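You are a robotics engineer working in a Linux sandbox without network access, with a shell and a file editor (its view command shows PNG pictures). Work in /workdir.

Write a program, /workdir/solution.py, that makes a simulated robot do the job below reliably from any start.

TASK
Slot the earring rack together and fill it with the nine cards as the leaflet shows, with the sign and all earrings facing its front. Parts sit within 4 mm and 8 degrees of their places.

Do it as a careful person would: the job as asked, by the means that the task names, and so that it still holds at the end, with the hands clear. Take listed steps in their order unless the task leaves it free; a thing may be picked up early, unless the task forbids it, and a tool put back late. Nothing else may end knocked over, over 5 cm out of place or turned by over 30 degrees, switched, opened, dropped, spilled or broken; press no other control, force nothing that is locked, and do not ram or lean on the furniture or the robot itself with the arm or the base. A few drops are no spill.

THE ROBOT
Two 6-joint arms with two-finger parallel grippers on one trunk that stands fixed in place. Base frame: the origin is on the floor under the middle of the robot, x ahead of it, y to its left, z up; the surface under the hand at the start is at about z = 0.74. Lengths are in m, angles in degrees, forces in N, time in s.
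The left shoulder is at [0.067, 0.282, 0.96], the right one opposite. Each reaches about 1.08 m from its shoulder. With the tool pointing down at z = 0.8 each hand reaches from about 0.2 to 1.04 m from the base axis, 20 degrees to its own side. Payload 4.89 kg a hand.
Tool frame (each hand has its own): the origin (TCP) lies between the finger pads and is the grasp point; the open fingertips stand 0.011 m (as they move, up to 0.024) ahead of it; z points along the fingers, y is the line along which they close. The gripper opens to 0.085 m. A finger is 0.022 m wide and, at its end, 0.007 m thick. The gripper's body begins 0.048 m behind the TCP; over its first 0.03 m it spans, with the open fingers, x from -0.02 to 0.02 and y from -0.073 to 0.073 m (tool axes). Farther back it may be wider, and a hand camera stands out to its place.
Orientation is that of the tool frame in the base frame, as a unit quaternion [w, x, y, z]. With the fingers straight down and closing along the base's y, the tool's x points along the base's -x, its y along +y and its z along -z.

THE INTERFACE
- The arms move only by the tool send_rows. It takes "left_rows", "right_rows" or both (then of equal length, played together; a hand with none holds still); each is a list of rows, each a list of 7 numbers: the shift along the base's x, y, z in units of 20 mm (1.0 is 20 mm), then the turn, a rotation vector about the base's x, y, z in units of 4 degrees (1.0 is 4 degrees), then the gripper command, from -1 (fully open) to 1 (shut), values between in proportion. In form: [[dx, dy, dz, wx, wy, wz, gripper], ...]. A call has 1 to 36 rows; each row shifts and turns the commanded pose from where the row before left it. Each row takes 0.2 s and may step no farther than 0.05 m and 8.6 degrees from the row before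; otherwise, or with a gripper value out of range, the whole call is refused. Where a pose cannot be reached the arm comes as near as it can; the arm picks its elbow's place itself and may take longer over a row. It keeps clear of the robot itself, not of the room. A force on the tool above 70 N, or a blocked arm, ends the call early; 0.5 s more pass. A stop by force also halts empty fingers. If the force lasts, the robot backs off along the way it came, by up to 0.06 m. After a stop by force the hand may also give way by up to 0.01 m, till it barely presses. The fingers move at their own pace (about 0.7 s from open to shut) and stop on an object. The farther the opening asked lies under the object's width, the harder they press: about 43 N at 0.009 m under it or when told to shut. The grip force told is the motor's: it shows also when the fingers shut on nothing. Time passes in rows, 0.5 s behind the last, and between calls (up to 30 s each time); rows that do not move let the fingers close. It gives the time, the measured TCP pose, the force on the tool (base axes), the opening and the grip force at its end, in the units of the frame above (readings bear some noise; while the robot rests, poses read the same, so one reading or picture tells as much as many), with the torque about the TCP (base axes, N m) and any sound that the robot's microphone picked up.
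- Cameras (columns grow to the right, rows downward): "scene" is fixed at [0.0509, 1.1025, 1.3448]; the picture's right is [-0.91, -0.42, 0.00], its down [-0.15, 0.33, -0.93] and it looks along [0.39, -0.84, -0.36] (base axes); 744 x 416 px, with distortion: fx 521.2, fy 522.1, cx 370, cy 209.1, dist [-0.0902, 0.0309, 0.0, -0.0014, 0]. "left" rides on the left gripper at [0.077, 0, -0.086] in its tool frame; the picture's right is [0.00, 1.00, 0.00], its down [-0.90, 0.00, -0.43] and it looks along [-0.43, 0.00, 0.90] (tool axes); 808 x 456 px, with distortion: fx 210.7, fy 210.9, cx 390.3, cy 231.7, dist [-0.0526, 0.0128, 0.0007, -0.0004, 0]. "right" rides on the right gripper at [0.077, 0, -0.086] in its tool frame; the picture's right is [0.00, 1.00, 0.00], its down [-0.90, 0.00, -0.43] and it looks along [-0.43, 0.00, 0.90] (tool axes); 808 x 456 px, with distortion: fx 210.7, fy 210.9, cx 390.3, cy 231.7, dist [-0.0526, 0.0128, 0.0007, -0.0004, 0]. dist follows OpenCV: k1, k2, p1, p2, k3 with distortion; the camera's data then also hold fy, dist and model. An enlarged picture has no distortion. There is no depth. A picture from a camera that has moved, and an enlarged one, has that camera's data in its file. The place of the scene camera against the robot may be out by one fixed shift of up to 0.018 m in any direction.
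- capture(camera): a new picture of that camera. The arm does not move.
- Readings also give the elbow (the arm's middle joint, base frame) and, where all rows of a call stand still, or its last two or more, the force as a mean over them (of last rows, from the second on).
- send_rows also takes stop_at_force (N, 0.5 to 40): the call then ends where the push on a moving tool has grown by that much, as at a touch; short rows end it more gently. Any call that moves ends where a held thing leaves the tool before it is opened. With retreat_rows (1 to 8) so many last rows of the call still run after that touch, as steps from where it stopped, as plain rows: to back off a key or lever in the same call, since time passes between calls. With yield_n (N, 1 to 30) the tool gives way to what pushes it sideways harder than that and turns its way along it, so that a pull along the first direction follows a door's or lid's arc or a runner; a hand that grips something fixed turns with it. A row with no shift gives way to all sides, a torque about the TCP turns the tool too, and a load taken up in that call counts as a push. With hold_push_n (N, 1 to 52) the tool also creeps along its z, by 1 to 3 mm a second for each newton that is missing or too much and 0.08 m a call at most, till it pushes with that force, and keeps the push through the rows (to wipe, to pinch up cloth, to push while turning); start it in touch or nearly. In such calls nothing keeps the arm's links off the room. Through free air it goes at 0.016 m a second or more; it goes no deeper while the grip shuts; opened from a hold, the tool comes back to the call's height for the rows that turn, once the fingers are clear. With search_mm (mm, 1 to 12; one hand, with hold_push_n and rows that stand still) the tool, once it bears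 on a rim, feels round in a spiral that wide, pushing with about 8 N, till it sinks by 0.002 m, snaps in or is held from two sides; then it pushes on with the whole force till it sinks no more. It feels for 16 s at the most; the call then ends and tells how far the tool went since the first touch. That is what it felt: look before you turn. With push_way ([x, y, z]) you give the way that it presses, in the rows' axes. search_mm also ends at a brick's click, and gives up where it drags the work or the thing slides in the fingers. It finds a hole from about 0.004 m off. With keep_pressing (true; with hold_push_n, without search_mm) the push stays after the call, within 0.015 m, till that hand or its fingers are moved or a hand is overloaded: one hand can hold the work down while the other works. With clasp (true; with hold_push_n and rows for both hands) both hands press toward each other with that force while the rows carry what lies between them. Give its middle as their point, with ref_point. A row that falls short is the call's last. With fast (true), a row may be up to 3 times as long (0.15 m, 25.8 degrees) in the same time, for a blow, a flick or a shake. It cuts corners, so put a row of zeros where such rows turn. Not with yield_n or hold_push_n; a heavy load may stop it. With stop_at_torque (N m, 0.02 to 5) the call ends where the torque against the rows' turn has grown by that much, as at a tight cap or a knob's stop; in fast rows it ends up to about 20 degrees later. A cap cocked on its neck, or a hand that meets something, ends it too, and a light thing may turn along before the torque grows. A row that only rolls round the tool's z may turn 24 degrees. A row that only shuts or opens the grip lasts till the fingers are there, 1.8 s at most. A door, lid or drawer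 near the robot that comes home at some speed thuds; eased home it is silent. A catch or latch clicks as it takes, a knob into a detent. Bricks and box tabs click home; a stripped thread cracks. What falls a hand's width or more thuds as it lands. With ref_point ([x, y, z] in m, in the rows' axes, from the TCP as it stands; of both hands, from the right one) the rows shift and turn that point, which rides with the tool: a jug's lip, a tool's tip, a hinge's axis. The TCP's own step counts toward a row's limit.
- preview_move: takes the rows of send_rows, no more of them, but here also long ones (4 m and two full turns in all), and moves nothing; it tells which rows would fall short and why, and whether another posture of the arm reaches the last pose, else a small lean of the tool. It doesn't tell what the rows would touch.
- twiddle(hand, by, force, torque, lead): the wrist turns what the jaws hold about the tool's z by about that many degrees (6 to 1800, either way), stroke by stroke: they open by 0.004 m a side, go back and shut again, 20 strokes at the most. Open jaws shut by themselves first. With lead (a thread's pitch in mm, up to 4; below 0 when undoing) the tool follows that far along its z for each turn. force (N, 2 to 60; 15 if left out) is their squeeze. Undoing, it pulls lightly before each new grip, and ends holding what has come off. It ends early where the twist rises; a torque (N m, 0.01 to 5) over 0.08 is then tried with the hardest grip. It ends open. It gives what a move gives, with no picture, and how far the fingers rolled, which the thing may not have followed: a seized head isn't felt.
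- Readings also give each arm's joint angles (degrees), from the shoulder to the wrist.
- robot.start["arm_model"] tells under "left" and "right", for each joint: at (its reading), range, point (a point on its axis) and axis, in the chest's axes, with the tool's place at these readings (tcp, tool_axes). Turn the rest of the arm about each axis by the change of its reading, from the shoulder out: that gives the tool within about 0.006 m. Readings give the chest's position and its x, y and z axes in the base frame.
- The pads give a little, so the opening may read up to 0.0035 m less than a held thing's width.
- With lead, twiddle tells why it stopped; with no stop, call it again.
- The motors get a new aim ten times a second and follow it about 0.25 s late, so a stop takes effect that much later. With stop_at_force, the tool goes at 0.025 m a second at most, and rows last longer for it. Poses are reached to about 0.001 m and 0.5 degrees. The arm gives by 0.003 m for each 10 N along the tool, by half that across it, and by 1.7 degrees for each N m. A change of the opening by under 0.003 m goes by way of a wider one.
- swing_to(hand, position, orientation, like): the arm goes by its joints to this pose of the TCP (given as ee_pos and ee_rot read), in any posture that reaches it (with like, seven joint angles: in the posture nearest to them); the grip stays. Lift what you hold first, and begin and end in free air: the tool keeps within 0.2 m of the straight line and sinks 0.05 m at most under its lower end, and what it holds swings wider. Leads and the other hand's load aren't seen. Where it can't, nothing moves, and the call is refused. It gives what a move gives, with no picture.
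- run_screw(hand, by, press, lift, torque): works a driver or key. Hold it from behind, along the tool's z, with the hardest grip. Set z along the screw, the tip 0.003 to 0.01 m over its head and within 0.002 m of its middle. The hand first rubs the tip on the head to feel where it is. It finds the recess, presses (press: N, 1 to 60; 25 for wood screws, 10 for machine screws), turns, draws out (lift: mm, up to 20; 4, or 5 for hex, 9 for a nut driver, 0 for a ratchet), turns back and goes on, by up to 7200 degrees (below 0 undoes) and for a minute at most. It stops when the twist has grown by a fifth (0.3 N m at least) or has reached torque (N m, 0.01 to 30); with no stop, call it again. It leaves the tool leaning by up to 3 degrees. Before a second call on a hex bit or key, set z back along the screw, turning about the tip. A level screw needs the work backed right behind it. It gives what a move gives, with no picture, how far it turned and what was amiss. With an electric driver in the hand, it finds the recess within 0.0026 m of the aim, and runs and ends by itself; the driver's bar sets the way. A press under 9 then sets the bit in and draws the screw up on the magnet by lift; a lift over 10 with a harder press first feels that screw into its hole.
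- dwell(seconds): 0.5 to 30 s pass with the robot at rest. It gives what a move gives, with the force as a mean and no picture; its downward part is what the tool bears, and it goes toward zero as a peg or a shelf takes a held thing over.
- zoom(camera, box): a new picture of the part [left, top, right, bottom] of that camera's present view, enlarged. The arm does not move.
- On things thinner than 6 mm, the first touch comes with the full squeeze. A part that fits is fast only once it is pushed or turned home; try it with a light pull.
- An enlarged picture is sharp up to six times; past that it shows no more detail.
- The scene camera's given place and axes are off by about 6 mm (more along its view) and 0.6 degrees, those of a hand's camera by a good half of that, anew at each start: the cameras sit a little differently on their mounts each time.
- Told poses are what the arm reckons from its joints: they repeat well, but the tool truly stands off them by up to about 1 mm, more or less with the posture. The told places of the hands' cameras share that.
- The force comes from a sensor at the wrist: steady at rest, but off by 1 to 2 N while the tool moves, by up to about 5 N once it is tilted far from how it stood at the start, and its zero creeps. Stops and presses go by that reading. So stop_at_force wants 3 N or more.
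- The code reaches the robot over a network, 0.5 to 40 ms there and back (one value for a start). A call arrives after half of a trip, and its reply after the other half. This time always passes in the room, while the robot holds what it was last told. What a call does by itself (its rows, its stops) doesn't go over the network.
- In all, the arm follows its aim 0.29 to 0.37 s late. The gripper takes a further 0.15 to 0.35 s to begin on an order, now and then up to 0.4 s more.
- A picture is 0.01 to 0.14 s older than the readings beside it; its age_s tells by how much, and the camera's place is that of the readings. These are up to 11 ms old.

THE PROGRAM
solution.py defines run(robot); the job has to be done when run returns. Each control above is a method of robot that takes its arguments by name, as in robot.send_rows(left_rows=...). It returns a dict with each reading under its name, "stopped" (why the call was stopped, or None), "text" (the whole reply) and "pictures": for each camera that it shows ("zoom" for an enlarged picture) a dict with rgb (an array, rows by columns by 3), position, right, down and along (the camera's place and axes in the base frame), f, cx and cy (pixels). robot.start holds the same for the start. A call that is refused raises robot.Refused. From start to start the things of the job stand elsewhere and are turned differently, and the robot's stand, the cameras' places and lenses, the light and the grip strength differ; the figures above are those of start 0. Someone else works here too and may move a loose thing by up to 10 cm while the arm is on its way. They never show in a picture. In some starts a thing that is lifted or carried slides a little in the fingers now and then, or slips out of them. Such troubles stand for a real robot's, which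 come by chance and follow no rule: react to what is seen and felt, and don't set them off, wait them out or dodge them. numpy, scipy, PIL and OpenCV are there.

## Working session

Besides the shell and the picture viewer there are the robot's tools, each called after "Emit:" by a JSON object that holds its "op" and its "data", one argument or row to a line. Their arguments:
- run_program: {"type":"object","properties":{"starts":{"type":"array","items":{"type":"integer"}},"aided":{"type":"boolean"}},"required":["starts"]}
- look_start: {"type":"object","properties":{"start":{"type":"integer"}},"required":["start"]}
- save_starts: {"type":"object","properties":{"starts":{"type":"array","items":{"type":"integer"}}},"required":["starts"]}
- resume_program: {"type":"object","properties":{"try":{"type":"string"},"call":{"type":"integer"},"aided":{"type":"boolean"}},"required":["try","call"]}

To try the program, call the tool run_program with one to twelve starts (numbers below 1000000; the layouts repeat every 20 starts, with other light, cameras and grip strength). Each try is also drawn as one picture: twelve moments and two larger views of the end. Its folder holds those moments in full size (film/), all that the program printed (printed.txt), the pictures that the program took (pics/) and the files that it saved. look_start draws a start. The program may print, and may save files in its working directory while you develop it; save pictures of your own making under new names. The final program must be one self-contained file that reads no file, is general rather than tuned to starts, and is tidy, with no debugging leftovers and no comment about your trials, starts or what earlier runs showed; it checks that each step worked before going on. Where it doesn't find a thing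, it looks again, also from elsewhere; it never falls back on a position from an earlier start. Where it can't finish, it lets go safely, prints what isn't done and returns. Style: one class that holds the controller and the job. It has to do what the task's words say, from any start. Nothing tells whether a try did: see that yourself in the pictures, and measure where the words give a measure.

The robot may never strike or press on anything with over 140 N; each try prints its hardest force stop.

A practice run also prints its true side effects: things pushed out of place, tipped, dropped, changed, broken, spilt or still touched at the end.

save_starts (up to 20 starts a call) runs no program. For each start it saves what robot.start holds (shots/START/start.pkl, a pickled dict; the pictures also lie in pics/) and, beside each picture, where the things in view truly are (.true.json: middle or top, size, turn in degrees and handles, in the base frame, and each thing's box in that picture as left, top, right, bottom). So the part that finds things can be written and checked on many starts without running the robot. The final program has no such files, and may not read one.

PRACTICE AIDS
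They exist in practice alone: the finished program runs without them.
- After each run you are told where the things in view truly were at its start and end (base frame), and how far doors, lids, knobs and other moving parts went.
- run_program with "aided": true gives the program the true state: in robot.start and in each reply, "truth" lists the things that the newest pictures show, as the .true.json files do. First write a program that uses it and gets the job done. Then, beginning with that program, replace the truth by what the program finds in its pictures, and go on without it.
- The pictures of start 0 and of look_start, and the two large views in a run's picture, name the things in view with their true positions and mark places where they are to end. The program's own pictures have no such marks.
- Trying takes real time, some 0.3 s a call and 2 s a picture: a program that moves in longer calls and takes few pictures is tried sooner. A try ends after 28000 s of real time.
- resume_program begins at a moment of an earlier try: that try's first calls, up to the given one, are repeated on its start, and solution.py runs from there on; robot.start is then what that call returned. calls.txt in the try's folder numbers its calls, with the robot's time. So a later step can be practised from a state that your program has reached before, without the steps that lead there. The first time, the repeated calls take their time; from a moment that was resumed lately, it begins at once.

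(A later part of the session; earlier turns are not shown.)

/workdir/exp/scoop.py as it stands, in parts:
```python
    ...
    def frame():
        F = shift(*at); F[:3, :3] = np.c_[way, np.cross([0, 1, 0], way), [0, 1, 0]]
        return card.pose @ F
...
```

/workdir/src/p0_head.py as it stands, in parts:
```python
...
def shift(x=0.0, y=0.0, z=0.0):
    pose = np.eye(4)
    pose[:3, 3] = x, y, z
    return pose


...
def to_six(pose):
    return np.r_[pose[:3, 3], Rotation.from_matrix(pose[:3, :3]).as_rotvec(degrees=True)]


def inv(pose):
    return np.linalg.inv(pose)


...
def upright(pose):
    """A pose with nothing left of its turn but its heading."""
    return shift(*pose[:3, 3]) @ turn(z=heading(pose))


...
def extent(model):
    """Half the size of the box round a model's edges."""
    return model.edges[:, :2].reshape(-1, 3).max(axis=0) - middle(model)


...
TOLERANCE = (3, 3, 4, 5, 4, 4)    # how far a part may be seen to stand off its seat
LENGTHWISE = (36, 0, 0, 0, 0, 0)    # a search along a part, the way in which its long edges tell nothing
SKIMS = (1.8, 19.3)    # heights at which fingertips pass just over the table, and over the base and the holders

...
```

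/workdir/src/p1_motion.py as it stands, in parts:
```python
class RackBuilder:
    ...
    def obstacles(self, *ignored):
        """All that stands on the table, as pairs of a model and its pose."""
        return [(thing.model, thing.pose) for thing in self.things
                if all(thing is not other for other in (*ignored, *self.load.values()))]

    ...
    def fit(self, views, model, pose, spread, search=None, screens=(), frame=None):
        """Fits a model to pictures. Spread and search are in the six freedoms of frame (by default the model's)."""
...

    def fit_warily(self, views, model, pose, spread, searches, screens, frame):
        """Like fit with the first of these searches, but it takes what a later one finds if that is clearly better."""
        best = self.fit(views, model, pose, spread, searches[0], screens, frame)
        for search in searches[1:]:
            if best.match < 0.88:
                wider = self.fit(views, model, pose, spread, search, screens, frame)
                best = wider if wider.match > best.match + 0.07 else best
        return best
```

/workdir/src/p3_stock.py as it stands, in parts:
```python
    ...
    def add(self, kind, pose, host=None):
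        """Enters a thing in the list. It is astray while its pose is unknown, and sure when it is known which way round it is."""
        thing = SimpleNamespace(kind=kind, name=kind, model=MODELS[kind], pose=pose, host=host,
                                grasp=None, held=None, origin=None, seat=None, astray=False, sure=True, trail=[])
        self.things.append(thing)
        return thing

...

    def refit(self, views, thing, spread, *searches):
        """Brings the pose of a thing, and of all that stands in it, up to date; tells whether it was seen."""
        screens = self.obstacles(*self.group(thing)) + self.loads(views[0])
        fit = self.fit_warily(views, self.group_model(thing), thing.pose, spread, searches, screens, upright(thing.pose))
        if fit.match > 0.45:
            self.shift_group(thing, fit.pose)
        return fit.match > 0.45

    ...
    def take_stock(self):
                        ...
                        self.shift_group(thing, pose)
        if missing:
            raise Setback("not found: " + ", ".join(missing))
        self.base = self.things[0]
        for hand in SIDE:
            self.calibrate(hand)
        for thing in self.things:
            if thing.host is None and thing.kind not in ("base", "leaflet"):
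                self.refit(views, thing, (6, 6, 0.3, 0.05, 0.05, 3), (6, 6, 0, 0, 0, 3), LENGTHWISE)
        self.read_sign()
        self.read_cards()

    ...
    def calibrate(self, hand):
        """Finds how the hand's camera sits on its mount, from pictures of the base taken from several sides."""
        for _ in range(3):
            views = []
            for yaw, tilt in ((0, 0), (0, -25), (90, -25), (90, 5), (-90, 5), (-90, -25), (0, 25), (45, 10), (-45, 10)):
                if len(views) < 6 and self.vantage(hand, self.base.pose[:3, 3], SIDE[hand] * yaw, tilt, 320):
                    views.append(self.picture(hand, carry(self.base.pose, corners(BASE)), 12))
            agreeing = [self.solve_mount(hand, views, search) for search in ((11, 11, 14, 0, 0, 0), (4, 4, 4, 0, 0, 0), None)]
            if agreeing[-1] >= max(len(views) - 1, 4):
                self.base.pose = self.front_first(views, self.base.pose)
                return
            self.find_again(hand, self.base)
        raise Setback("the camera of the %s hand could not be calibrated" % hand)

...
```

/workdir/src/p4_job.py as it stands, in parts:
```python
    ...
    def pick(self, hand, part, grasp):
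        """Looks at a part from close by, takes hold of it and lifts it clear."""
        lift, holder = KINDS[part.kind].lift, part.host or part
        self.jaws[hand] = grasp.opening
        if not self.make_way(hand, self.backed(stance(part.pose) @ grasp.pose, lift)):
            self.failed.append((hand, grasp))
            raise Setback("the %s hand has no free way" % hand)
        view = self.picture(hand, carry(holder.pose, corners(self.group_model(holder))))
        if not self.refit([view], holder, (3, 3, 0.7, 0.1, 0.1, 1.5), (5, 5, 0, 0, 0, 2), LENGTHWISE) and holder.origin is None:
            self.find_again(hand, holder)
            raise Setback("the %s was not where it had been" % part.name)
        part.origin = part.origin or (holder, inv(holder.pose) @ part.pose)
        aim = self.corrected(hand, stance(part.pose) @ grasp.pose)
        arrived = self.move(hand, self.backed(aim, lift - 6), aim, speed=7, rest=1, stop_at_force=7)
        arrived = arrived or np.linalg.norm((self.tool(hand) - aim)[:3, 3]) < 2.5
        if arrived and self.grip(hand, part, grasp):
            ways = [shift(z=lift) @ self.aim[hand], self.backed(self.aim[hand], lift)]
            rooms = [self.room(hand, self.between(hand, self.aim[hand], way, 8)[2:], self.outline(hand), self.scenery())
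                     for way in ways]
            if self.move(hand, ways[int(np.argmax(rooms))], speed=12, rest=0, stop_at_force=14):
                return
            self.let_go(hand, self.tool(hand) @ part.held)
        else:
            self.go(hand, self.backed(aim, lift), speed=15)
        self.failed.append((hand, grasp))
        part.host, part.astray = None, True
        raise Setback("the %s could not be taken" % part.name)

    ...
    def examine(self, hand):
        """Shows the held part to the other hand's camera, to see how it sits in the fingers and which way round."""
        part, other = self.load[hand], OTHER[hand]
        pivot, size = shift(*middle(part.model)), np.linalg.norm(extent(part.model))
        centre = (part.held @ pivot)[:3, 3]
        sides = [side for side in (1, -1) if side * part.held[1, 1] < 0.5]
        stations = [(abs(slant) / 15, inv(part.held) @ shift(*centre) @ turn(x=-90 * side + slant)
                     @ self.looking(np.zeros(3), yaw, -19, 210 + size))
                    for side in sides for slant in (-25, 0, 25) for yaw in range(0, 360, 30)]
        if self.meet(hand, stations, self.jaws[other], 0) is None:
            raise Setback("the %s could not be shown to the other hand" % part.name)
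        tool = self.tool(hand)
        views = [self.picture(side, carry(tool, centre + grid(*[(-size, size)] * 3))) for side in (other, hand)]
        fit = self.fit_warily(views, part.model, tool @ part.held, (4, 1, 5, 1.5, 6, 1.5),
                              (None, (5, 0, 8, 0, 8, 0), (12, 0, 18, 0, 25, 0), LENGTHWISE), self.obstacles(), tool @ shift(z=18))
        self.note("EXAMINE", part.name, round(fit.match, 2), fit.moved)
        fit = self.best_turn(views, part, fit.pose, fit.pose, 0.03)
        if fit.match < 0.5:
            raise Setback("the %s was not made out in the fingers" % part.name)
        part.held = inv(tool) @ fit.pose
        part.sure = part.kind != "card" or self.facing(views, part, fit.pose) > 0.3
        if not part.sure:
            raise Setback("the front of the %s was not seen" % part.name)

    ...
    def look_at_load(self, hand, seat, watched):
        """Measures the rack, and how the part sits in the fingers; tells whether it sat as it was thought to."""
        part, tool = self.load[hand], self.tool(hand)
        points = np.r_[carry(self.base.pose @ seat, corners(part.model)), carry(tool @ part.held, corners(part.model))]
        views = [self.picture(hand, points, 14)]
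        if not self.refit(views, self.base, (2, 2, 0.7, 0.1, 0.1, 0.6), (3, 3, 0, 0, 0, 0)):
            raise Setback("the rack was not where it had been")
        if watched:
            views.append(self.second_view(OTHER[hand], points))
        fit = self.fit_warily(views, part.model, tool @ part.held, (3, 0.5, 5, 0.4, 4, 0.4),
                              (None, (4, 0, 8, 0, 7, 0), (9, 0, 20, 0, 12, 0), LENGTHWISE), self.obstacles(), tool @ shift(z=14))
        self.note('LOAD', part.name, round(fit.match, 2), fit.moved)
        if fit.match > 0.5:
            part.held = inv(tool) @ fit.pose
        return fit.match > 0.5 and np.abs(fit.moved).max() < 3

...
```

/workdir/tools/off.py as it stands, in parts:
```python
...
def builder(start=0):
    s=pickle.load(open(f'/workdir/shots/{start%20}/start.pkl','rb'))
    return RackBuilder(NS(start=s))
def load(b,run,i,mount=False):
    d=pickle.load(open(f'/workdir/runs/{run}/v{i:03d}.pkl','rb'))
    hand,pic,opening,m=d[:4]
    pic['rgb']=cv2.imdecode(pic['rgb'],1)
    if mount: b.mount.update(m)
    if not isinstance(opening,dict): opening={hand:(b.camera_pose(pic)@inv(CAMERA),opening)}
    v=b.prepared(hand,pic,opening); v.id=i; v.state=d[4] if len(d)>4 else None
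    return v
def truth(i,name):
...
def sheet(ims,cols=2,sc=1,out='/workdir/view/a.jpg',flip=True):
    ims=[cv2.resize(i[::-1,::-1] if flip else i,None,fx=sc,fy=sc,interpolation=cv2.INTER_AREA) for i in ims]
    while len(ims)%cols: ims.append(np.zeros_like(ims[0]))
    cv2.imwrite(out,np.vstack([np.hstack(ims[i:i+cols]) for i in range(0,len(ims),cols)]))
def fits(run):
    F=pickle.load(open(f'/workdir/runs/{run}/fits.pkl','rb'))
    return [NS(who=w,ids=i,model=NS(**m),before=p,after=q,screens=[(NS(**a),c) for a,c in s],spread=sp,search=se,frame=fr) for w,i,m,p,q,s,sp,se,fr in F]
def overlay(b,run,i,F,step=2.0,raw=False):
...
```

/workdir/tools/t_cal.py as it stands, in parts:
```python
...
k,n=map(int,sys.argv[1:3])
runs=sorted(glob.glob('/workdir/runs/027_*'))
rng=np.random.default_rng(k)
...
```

```bash
cd /workdir && grep -n -v "  fit \|  play" runs/027_start121/log.txt | sed -n 14,75p | cut -c1-220
```

```text
104:[79 t196 r285] SEATED panel [-85.   0.   0.]
108:[82 t199 r291] VERIFY panel 0.91 [-0.32 -0.15 -0.31  0.09 -0.14 -0.12]
109:[82 t199 r292] PICK rail [ 725.79 -441.84  740.1 ] right tip [0. 0. 7.] z [ 0.  0. -1.] w 22 world z [ 0. -0. -1.]
124:[96 t238 r352] LOAD rail 0.96 [-0.1   0.27 -0.51 -0.01 -0.23  0.03]
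126:[97 t239 r355] error [ 0.52  0.11 10.12  0.21  0.1   0.03]
128:[98 t242 r359] pressed [ 0.57 -0.    0.62 -0.36 -0.02  0.03]
129:[98 t242 r359] SEATED rail [  0. -48.  25.]
133:[101 t245 r364] VERIFY rail 0.9 [ 0.36  0.02  0.06  0.09  0.1  -0.04]
134:[101 t245 r364] PICK rail [ 549.31 -427.21  739.87] right tip [0. 0. 7.] z [ 0.  0. -1.] w 22 world z [ 0.  0. -1.]
149:[113 t277 r420] LOAD rail 0.47 [ 0.04  0.11 -0.26 -0.1  -0.26 -0.06]
157:[116 t280 r428] LOAD rail 0.47 [ 0.08  0.1  -0.14 -0.11 -0.28 -0.05]
165:[119 t282 r436] LOAD rail 0.48 [ 0.01 -0.04  0.17 -0.1  -0.24  0.01]
167:[120 t285 r441] error [-0.49 -0.07  9.31  0.13  0.22 -0.3 ]
169:[121 t286 r444] error [-0.47 -0.06  7.91 -0.21 -0.01  0.04]
171:[122 t288 r449] pressed [ 0.37 -0.15 -2.39  0.02  0.45  0.27]
178:[124 t288 r455] LOAD rail 0.49 [-0.21  0.27 -0.65 -0.07  4.58  0.13]
186:[127 t292 r466] LOAD rail 0.47 [-0.28 -0.19  0.22  0.01  4.63  0.06]
194:[130 t294 r473] LOAD rail 0.49 [0.05 0.37 0.22 0.   4.68 0.08]
202:[133 t296 r481] LOAD rail 0.48 [-0.46 -0.08 -0.27 -0.02  4.57  0.07]
204:[134 t298 r484] error [ 0.12  0.01  9.67  0.01 -0.25 -0.34]
206:[135 t301 r489] pressed [ 0.08  0.27 -2.54  0.01  0.56 -0.34]
213:[137 t301 r494] LOAD rail 0.47 [ 0.68 -0.14 -0.35 -0.11  4.81 -0.09]
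221:[140 t304 r504] LOAD rail 0.49 [0.04 0.45 0.21 0.   5.05 0.11]
229:[143 t307 r512] LOAD rail 0.46 [-0.59  0.27 -0.17 -0.01  5.02  0.09]
237:[146 t309 r519] LOAD rail 0.5 [-0.11 -0.15  0.1  -0.03  4.95  0.  ]
239:[147 t312 r522] error [ 0.05 -0.37 10.27 -0.11  0.06  0.25]
241:[148 t314 r526] pressed [ 0.6  -0.01 -2.73 -0.12  0.52  0.25]
248:[150 t314 r530] LOAD rail 0.5 [-0.92  0.05  0.04 -0.09  5.04  0.14]
256:[153 t317 r540] LOAD rail 0.46 [ 1.09 -0.05 -0.02  0.01  0.15 -0.03]
264:[156 t320 r547] LOAD rail 0.46 [0.5  0.04 0.21 0.02 0.18 0.01]
272:[159 t322 r555] LOAD rail 0.47 [ 0.77 -0.02 -0.    0.01  0.19  0.02]
274:[160 t324 r558] error [-0.04 -0.43 10.24 -0.02  0.04 -0.17]
276:[161 t327 r561] pressed [-0.73 -0.85  1.62 -0.02  0.38 -0.28]
277:[161 t327 r561] SEATED rail [ 0. -8. 55.]
282:[164 t329 r566] VERIFY rail 0.1 [-0.26 -0.05  0.47  1.44 -0.5  -0.02]
283:[164 t329 r566] SETBACK the rail does not seem to sit in its place
297:[175 t357 r612] HUNT rail [(0.26, 0.73, array([ 558., -112.,  807.])), (0.24, 0.73, array([ 558., -112.,  807.])), (0.19, 0.65, array([ 563., -111.,  806.]))] 0.958178486511217
306:[175 t357 r613] TURNS [0.1  0.1  0.34 0.33 0.17 0.14 0.15 0.17] [0.68 0.68 0.73 0.73 0.65 0.59 0.59 0.65]
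307:[175 t357 r613] LOCATE rail [ 557.96 -112.06  807.49] y [ 0.    1.   -0.05] z [0.34 0.05 0.94] False False
308:[175 t357 r614] PICK rail [ 554.06 -112.61  796.69] right tip [0. 0. 7.] z [ 0.  0. -1.] w 22 world z [-0.34 -0.05 -0.94]
320:[185 t407 r672] EXAMINE rail 0.73 [-1.   -0.09 -0.17 -1.73 -0.07  0.25]
329:[185 t407 r672] TURNS [ 0.1   0.1   0.31  0.43  0.01  0.23  0.17 -0.05] [0.6  0.6  0.74 0.74 0.37 0.72 0.72 0.37]
337:[192 t431 r719] LOAD rail 0.94 [ 0.81 -0.13 -0.09  0.51 -0.14 -0.13]
339:[193 t433 r722] error [ 0.08 -0.05 10.06 -0.35 -0.01 -0.34]
341:[194 t436 r727] pressed [ 0.08 -0.22  0.46 -0.23 -0.    0.01]
342:[194 t436 r727] SEATED rail [ 0. -8. 55.]
346:[197 t438 r731] VERIFY rail 0.96 [ 0.29  0.28  0.41 -0.11  0.19 -0.18]
347:[197 t438 r732] PICK rail [ 647.65 -390.86  740.46] right tip [0. 0. 7.] z [-0.17  0.   -0.98] w 22 world z [ 0.   -0.17 -0.98]
359:[208 t465 r777] LOAD rail 0.94 [ 0.5   0.27  0.68  0.04 -0.24  0.02]
361:[209 t467 r780] error [-0.13 -0.22  8.91 -0.2   0.09  0.13]
363:[210 t470 r786] pressed [ 0.2   0.16 -0.   -0.19 -0.03  0.13]
364:[210 t470 r786] SEATED rail [ 0. 32. 85.]
368:[213 t473 r792] VERIFY rail 0.94 [ 0.31  0.18  0.33 -0.55 -0.1   0.11]
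369:[213 t473 r793] PICK black card [663.24  59.7  747.27] right tip [ 0.  0. 50.] z [-0.  0. -1.] w 1.4 world z [ 0.03 -0.01 -1.  ]
384:[223 t493 r830] LOAD black card 0.77 [0.07 0.17 0.06 0.13 0.14 0.28]
386:[224 t495 r833] error [ 0.41 -0.48 14.59 -0.02 -0.02 -0.43]
388:[225 t498 r840] pressed [-0.18 -0.54 -0.11 -0.02 -0.02 -0.43]
389:[225 t498 r840] SEATED black card [-64. -48.  37.]
394:[228 t502 r846] VERIFY black card 0.71 [ 0.39  0.37 -1.18 -0.29 -0.27 -0.11]
395:[228 t502 r846] PICK black card [647.84 140.6  747.41] left tip [ 0.  0. 50.] z [-0.  0. -1.] w 1.4 world z [ 0.03 -0.01 -1.  ]
409:[240 t533 r901] LOAD black card 0.91 [ 0.03  0.49  0.08  0.05  0.02 -0.11]
411:[241 t535 r904] error [ 0.46 -0.07 14.46 -0.25 -0.24  0.29]
```

```bash
cd /workdir && sed -n 134,150p runs/027_start121/log.txt | cut -c1-200; cd tools; python3 - <<'E'
from off import *
run='027_start121'; F=fits(run); b=builder(121)
ids=sorted({i for f in F for i in f.ids if 36<=i<=46})
print([(f.who,f.ids) for f in F if 36<=f.ids[0]<=46])
print([to_six(t).round(1) for t in truth(121,'rail')])
E
```

```text
[101 t245 r364] PICK rail [ 549.31 -427.21  739.87] right tip [0. 0. 7.] z [ 0.  0. -1.] w 22 world z [ 0.  0. -1.]
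[104 t256 r377]   fit fit_warily v [36] m0.55 moved [-3.64  2.93  0.52 -0.   -0.    0.22]
[104 t256 r377]   fit fit_warily v [36] m0.35 moved [11.03 -0.29  0.13  0.    0.01  0.17]
[105 t259 r380]   play r 12 {'stop_at_force': 7} err [ 0.26  0.78  0.79 -0.32 -0.04 -0.  ] F [0.3 0.  0.7] T [-0.01  0.04  0.01] w18.8/42.3 
[106 t261 r383]   play r 1  err [ 0.26  0.78  0.69 -0.3  -0.2  -0.  ] F [0.8 0.2 0.1] T [-0.07  0.09  0.01] w18.8/22.0 
[107 t264 r388]   play r 6 {'stop_at_force': 14} err [ 0.16  0.76  1.49 -0.3  -0.2   0.16] F [ 0.3  0.1 -1.3] T [0.02 0.04 0.  ] w18.8/22.0 
[109 t275 r410]   play r 45  err [-0.27 -0.38  0.89 -0.21 -0.35 -0.06] F [-0.1  0.1 -0.5] T [-0.01 -0.06  0.  ] w18.8/22.0 
[110 t275 r412]   fit fit_warily v [37] m0.88 moved [-0.05  0.4  -0.32 -0.07 -0.02 -0.06]
[111 t277 r415]   play r 5 {'stop_at_force': 5} err [ 0.17 -0.69  0.55 -0.1  -0.25 -0.18] F [-0.2  0.3 -0.3] T [-0.05 -0.06  0.01] w18.8/22.0 
[112 t277 r417]   fit fit_warily v [38] m0.84 moved [-0.04 -0.05  0.04 -0.04 -0.01 -0.  ]
[113 t277 r419]   fit second_view v [39] m0.88 moved [ 0.31 -0.13  0.44  0.   -0.03  0.06]
[113 t277 r419]   fit fit_warily v [38, 39] m0.47 moved [ 0.04  0.11 -0.26 -0.1  -0.26 -0.06]
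[113 t277 r419]   fit fit_warily v [38, 39] m0.47 moved [ 0.04  0.11 -0.26 -0.1  -0.26 -0.06]
[113 t277 r420]   fit fit_warily v [38, 39] m0.47 moved [ 0.04  0.11 -0.26 -0.1  -0.26 -0.06]
[113 t277 r420]   fit fit_warily v [38, 39] m0.47 moved [ 0.04  0.11 -0.26 -0.1  -0.26 -0.06]
[113 t277 r420] LOAD rail 0.47 [ 0.04  0.11 -0.26 -0.1  -0.26 -0.06]
[114 t280 r423]   play r 3 {'stop_at_force': 5} err [ 0.41 -0.8   0.21 -0.01 -0.22 -0.24] F [ 0.3  0.3 -0.7] T [-0.05  0.    0.  ] w18.8/22.0 
[('fit_warily', [36]), ('fit_warily', [36]), ('fit_warily', [37]), ('fit_warily', [38]), ('second_view', [39]), ('fit_warily', [38, 39]), ('fit_warily', [38, 39]), ('fit_warily', [38, 39]), ('fit_warily', [38, 39]), ('fit_warily', [40]), ('second_view', [41]), ('fit_warily', [40, 41]), ('fit_warily', [40, 41]), ('fit_warily', [40, 41]), ('fit_warily', [40, 41]), ('fit_warily', [42]), ('second_view', [43]), ('fit_warily', [42, 43]), ('fit_warily', [42, 43]), ('fit_warily', [42, 43]), ('fit_warily', [42, 43]), ('fit_warily', [44]), ('second_view', [45]), ('fit_warily', [44, 45]), ('fit_warily', [44, 45]), ('fit_warily', [44, 45]), ('fit_warily', [44, 45]), ('fit_warily', [46]), ('fit_warily', [46, 47]), ('fit_warily', [46, 47]), ('fit_warily', [46, 47]), ('fit_warily', [46, 47])]
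[array([ 550., -426.,  740.,    0.,    0.,  -77.]), array([ 649., -390.,  740.,    0.,    0.,  -90.]), array([ 727., -440.,  740.,    0.,    0.,  -90.])]
```

```bash
cd /workdir/tools; python3 - <<'E'
from off import *
run='027_start121'; F=fits(run); b=builder(121)
F=[f for f in F if f.ids[0] in (36,38)]
F=[F[0],F[2],F[3]]
sheet([overlay(b,run,i,F,step=4) for i in (36,38,39)]+[overlay(b,run,37,[],raw=True)],cols=2)
E
```

```text
(no output)
```

View /workdir/view/a.jpg

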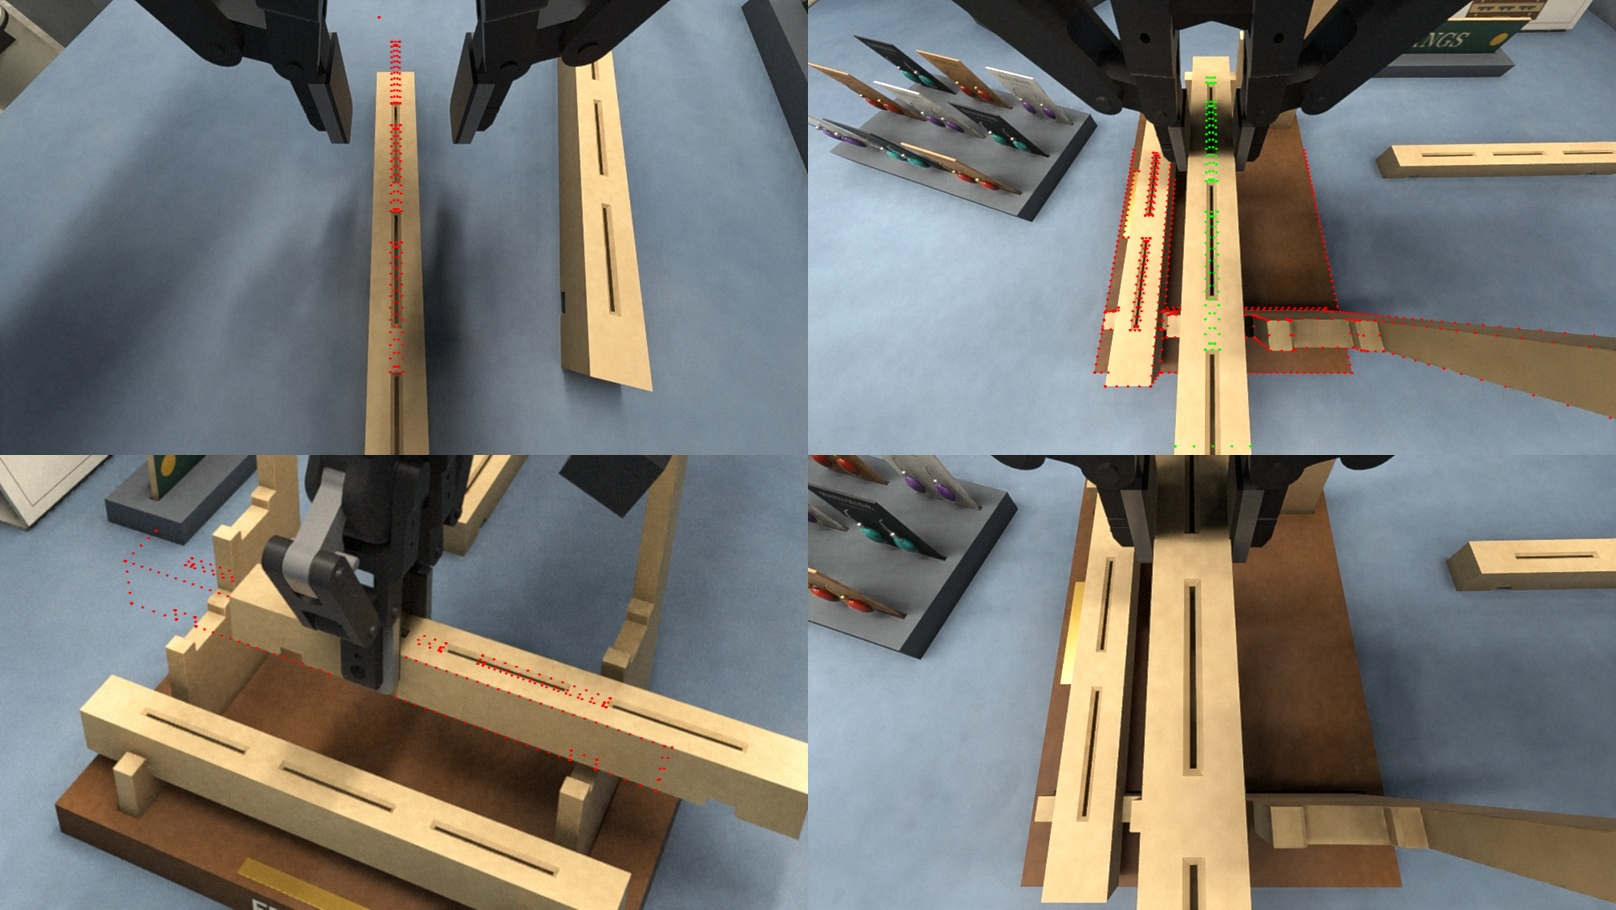

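```bash
cd /workdir && python3 - <<'E'
import re
def sub(p,a,b,n=1):
    s=open(p).read(); assert s.count(a)==n,(p,a,s.count(a)); open(p,'w').write(s.replace(a,b))
sub('src/p0_head.py','LENGTHWISE = (36, 0, 0, 0, 0, 0)    # a search along a part, the way in which its long edges tell nothing\n','')
s=open('src/p1_motion.py').read()
old=s[s.index('    def fit_warily'):]
new='''    def fit_warily(self, views, model, pose, spread, searches, screens, frame, reach=0):
        """Like fit with the first of these searches, but it takes what a later one finds if that is clearly better.

        The last ones go, within reach, along the frame's x: the way in which a part's long edges tell nothing.
        """
        best = self.fit(views, model, pose, spread, searches[0], screens, frame)
        slides = [(side * slide, (13, 4, 0, 0, 0, 0)) for slide in np.arange(18, reach, 20) for side in (1, -1)]
        for slide, search in [(0, search) for search in searches[1:]] + slides:
            if best.match < 0.88:
                slid = frame @ shift(slide)
                wider = self.fit(views, model, slid @ inv(frame) @ pose, spread, search, screens, slid)
                wider.moved[0] += slide
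                best = wider if wider.match > best.match + 0.07 else best
        return best
'''
open('src/p1_motion.py','w').write(s.replace(old,new))
sub('src/p3_stock.py','def refit(self, views, thing, spread, *searches):','def refit(self, views, thing, spread, search, reach=0):')
sub('src/p3_stock.py','thing.pose, spread, searches, screens, upright(thing.pose))','thing.pose, spread, [search], screens, upright(thing.pose), reach)')
sub('src/p3_stock.py','(6, 6, 0, 0, 0, 3), LENGTHWISE)','(9, 9, 0, 0, 0, 3), reach=30)')
sub('src/p3_stock.py','((11, 11, 14, 0, 0, 0), (4, 4, 4, 0, 0, 0), None)]','((18, 18, 14, 0, 0, 0), (9, 9, 9, 0, 0, 0), None)]')
sub('src/p4_job.py','(5, 5, 0, 0, 0, 2), LENGTHWISE)','(5, 5, 0, 0, 0, 2), reach=100)')
sub('src/p4_job.py','(12, 0, 18, 0, 25, 0), LENGTHWISE), self.obstacles(), tool @ shift(z=18))','(12, 0, 18, 0, 25, 0)), self.obstacles(), tool @ shift(z=18), size)')
sub('src/p4_job.py','(9, 0, 20, 0, 12, 0), LENGTHWISE), self.obstacles(), tool @ shift(z=14))','(9, 0, 20, 0, 12, 0)), self.obstacles(), tool @ shift(z=14),\n                              extent(part.model)[:2].max())')
E
cd tools; cat t_len.py; cat > t_len2.py <<'E'
from off import *
k,n=map(int,sys.argv[1:3])
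runs=sorted(glob.glob('/workdir/runs/027_*'))
rng=np.random.default_rng(k)
for r in runs[k::n]:
    run=r.split('/')[-1]; st=int(run.split('start')[1]); b=builder(st)
    A=fits(run); out=[]; seen=set(); cards=0
    for j,f in enumerate(A):
        if f.who!='fit_warily': continue
        pick=tuple(f.spread)==(3,3,0.7,0.1,0.1,1.5) and len(f.ids)==1 and len(f.model.edges) in (60,232,52,156) and tuple(f.search)==(5,5,0,0,0,2)
        held=tuple(f.spread)==(3,0.5,5,0.4,4,0.4) and f.search is None
        if not(pick or held): continue
        E=len(f.model.edges)
        key=(pick,E)
        if E!=60 and key in seen: continue
        seen.add(key)
        V=[load(b,run,i,True) for i in f.ids]
        if len(V)==2:
            g=next(g for g in A if g.who=='second_view' and g.ids==[f.ids[1]]); V[1].told=g.before@inv(g.after)@V[1].told
        S=[f.search] if pick else (None,(4,0,8,0,7,0),(9,0,20,0,12,0))
        reach=100 if pick else extent(f.model)[:2].max()
        res=[]
        for d in (0,*(rng.uniform(8,min(reach,100),2)*[1,-1])):
            sh=f.frame@shift(d,rng.uniform(-3,3)*pick*(d!=0))@inv(f.frame)
            x=b.fit_warily(V,f.model,sh@f.after,f.spread,S,f.screens,sh@f.frame if pick else f.frame,reach)
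            e=np.linalg.norm((x.pose-f.after)[:3,3])
            res.append(f'{x.match:.2f}' if e<1.5 else f'**d{d:.0f} e{e:.0f} m{x.match:.2f}**')
        out.append(('P' if pick else 'H')+f'{E} '+' '.join(res))
        if len(out)>16: break
    print(run[4:],' | '.join(out).replace('0.','.'),flush=True)
E
(OMP_NUM_THREADS=1 python3 t_len2.py 0 2 > /tmp/s0.txt 2>&1 &  OMP_NUM_THREADS=1 python3 t_len2.py 1 2 > /tmp/s1.txt 2>&1; wait); cat /tmp/s0.txt /tmp/s1.txt | sort
```

```text
from off import *
k,n=map(int,sys.argv[1:3])
runs=sorted(glob.glob('/workdir/runs/026_*')+glob.glob('/workdir/runs/018_*'))[k::n]
import collections
res=collections.defaultdict(list)
for r in runs:
    run=r.split('/')[-1]; L=open(r+'/log.txt').read().split('\n')
    for i,l in enumerate(L):
        m=re.search(r'PICK rail \[(.*?)\]',l)
        if not m: continue
        m2=next((m2 for l2 in L[i+1:i+25] if (m2:=re.search(r'fit refit v \[(\d+)\] m([\d.]+)',l2))),None)
        if not m2 or float(m2[2])<0.4: continue
        b,v=restore(run,int(m2[1])); pos=np.array(m[1].split(),float)
        t=min(b.things,key=lambda t:np.linalg.norm(t.pose[:3,3]-pos)); p0=t.pose.copy(); sp=(3,3,.7,.1,.1,1.5)
        b.refit([v],t,sp,(5,5,0,0,0,2)); ref=t.pose.copy(); out=[]
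        for name,LW in (('a',(36,0,0,0,0,0)),('b',(36,4,0,0,0,0))):
            row=[]
            for d in (0,12,-12,28,-28):
                t.pose=p0@shift(d); ok=b.refit([v],t,sp,(5,5,0,0,0,2),LW); e=to_six(inv(ref)@t.pose)[0]
                row.append(f'{e:5.1f}' if ok else '  no '); res[name,abs(d)].append('no' if not ok else 'ok' if abs(e)<2 else 'bad')
            out.append(' '.join(row))
        print(run,m2[1],m2[2],' | '.join(out),flush=True)
print({k:dict(collections.Counter(v)) for k,v in res.items()})
start104 P232 .94 .94 .94 | H102 .88 .88 .88 | P60 .80 .80 .80 | H60 .95 .95 .95 | P60 .76 .76 **d-19 e2 m.70** | H60 .98 .96 .98 | P60 .83 .82 **d-44 e2 m.72** | H60 .96 .96 .96 | P156 .84 .84 .84 | H12 .51 **d21 e2 m.77** **d-11 e2 m.77** | P60 .86 .86 .86 | P52 .87 .87 **d-49 e87 m.70** | H36 .96 .96 .96
start105 P232 .93 .93 .93 | H102 .90 .90 .90 | P60 .65 .63 .64 | H60 .86 .86 .86 | P60 .65 .65 .65 | P60 **d0 e2 m.59** **d75 e2 m.59** .54 | H60 .85 .85 .85 | P60 **d0 e3 m.60** **d92 e3 m.60** .55 | H60 .80 .80 .80 | P156 .87 .87 .87 | H12 .84 .84 .84 | P60 .90 .90 .90 | P52 .89 .89 .89 | H36 .89 .89 .88
start106 
start107 P232 .84 .84 .84 | H102 .88 .88 .89 | P60 .73 .73 .73 | H60 .94 .94 .94 | P60 .68 .68 **d-24 e2 m.76** | H60 .88 .88 .88 | P60 .72 .72 .72 | H60 .92 .92 .92 | P156 .84 **d32 e72 m.78** .83 | H12 .81 .81 .81 | P60 .87 .87 .87 | P52 .98 .98 .98 | H36 .94 .94 .94
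start108 P232 .91 .91 .91 | H102 .93 .93 .93 | P60 **d0 e2 m.79** **d47 e2 m.79** **d-65 e2 m.79** | H60 .95 .70 **d-54 e2 m.80** | P60 .80 .80 .80 | H60 .91 .90 .91 | P60 .80 .80 .80 | P60 .88 .88 .88 | H60 .92 .92 .92 | P156 .83 .83 .82 | H12 .72 .72 .72 | P60 .81 .81 .80 | P52 .96 .96 .96 | H36 .88 .88 .88
start109 P232 .93 .93 .93 | H102 .95 .95 .95 | P60 .80 **d80 e2 m.73** .80 | H60 .92 .92 .92 | P60 **d0 e39 m.38** **d75 e76 m.34** **d-25 e83 m.32** | P60 .68 .68 **d-98 e2 m.80** | H60 .88 .88 .88 | P60 .81 .81 .81 | H60 .93 .93 .93 | P156 .84 **d77 e72 m.78** **d-49 e72 m.80** | H12 .83 .83 .83 | P60 .96 .96 .96 | P52 1.00 1.00 1.00 | H36 .93 .93 .93
start110 P232 .94 .94 .94 | H102 .87 .87 .87 | P60 .68 **d92 e2 m.80** **d-12 e2 m.80** | H60 **d0 e2 m.92** **d9 e2 m.92** .79 | P60 .81 .81 .81 | H60 .91 .91 .91 | P60 .94 .94 .94 | H60 .92 .92 .92 | P156 .88 .88 .88 | H12 .72 .74 .72 | P60 .84 .84 .84 | P52 .90 .85 .90 | H36 .92 .92 .92
start111 P232 .90 .90 .90 | H102 .97 .97 .97 | P60 .79 .79 .79 | H60 .93 .93 .93 | P60 .86 .86 .86 | H60 .92 .92 .92 | P60 .83 .83 .84 | H60 .88 .88 .88 | P156 .84 .84 .84 | H12 .75 .75 .73 | P60 .88 .88 .88 | P52 .98 .98 .98 | H36 **d0 e2 m.93** **d14 e2 m.74** **d-17 e2 m.93**
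start121 P232 .90 .90 .90 | H102 .89 .89 .89 | P60 .79 .79 .79 | H60 .96 .96 .96 | P60 **d0 e49 m.95** **d92 e15 m.65** **d-20 e49 m.95** | H60 **d0 e49 m.96** **d66 e49 m.96** **d-54 e49 m.96** | H60 **d0 e49 m.96** **d73 e49 m.96** **d-50 e49 m.96** | H60 **d0 e49 m.96** **d61 e49 m.96** **d-26 e49 m.96** | H60 .49 **d25 e28 m.50** **d-97 e64 m.18** | H60 **d0 e3 m.44** **d63 e66 m.56** **d-68 e29 m.36** | H60 **d0 e3 m.44** **d43 e50 m.95** **d-38 e49 m.45** | H60 **d0 e3 m.44** **d47 e50 m.94** **d-89 e86 m.22** | H60 .50 **d82 e82 m.57** **d-38 e49 m.44** | H60 **d0 e4 m.47** **d46 e51 m.95** **d-58 e49 m.42** | H60 **d0 e2 m.47** **d76 e78 m.55** **d-86 e16 m.33** | H60 **d0 e4 m.45** **d98 e100 m.65** **d-86 e45 m.25** | H60 **d0 e2 m.46** **d54 e50 m.94** **d-77 e30 m.28**
start122 P232 .94 .94 .94 | H102 .96 .96 .96 | P60 .86 .86 **d-16 e64 m.79** | H60 .96 .96 .96 | P60 .88 .88 .88 | H60 .94 .94 .94 | P60 .79 .79 .79 | H60 .94 .94 .94 | P156 .89 **d43 e72 m.82** .89 | H12 .79 .80 .79 | P60 .90 .90 .90 | P52 .98 .98 .98 | H36 .90 .91 .90
start135 P232 .90 .90 .90 | H102 .95 .95 .95 | P60 .70 **d62 e2 m.82** **d-19 e2 m.82** | H60 .98 .98 .98 | P60 **d0 e2 m.83** .68 **d-57 e2 m.83** | H60 .97 .97 .97 | P60 **d0 e2 m.78** .66 **d-75 e2 m.78** | H60 .93 .93 .93 | P156 .84 **d38 e72 m.78** .84 | H12 .84 .84 .84 | P60 .84 .81 .84 | P52 .98 .98 .98 | H36 .95 .95 .95
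start138 P232 .92 .92 .92 | H102 .96 .96 .96 | P60 .85 .85 **d-52 e64 m.78** | H60 .96 .96 .96 | P60 **d0 e2 m.87** **d53 e2 m.87** **d-43 e2 m.87** | H60 .94 .94 .94 | P60 .73 **d69 e2 m.74** **d-23 e2 m.75** | H60 .97 .97 .97 | P156 .83 **d47 e72 m.77** .83 | H12 **d0 e4 m.68** **d13 e3 m.71** **d-22 e21 m.51** | P60 .87 .87 .87 | P52 1.00 1.00 1.00 | H36 .95 .95 .95
```

```bash
cd /workdir && python3 - <<'E'
import glob,re,collections
low=collections.Counter(); tot=collections.Counter()
for r in sorted(glob.glob('runs/02[67]_*')+glob.glob('runs/018_*')):
    L=[l for l in open(r+'/log.txt') if re.search(r'\] (LOAD|PICK|SEATED|SETBACK|error)',l)]
    seq=[]
    for l in L:
        m=re.search(r'LOAD (.*?) ([\d.]+) \[(.*)\]',l)
        if m: seq.append((m[1],float(m[2]),max(abs(float(x)) for x in m[3].split()))); continue
        if seq:
            tot[seq[0][0]]+=1
            if seq[-1][1]<0.55 or max(s[2] for s in seq)>6: print(r[5:],seq)
            seq=[]
print(tot)
E
```

```text
018_start20 [('white card', 0.58, 6.71), ('white card', 0.84, 0.38)]
026_start115 [('black card', 0.95, 6.3), ('black card', 0.89, 0.78)]
027_start104 [('white card', 0.9, 10.17), ('white card', 0.92, 0.7)]
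027_start104 [('brown card', 0.81, 8.17), ('brown card', 0.52, 1.04)]
027_start105 [('panel', 0.98, 14.2), ('panel', 0.94, 0.49)]
027_start111 [('white card', 0.89, 6.32), ('white card', 0.95, 0.68)]
027_start121 [('rail', 0.47, 0.26), ('rail', 0.47, 0.28), ('rail', 0.48, 0.24)]
027_start121 [('rail', 0.49, 4.58), ('rail', 0.47, 4.63), ('rail', 0.49, 4.68), ('rail', 0.48, 4.57)]
027_start121 [('rail', 0.47, 4.81), ('rail', 0.49, 5.05), ('rail', 0.46, 5.02), ('rail', 0.5, 4.95)]
027_start121 [('rail', 0.5, 5.04), ('rail', 0.46, 1.09), ('rail', 0.46, 0.5), ('rail', 0.47, 0.77)]
Counter({'rail': 115, 'black card': 97, 'white card': 84, 'brown card': 81, 'panel': 70, 'sign': 26})
```

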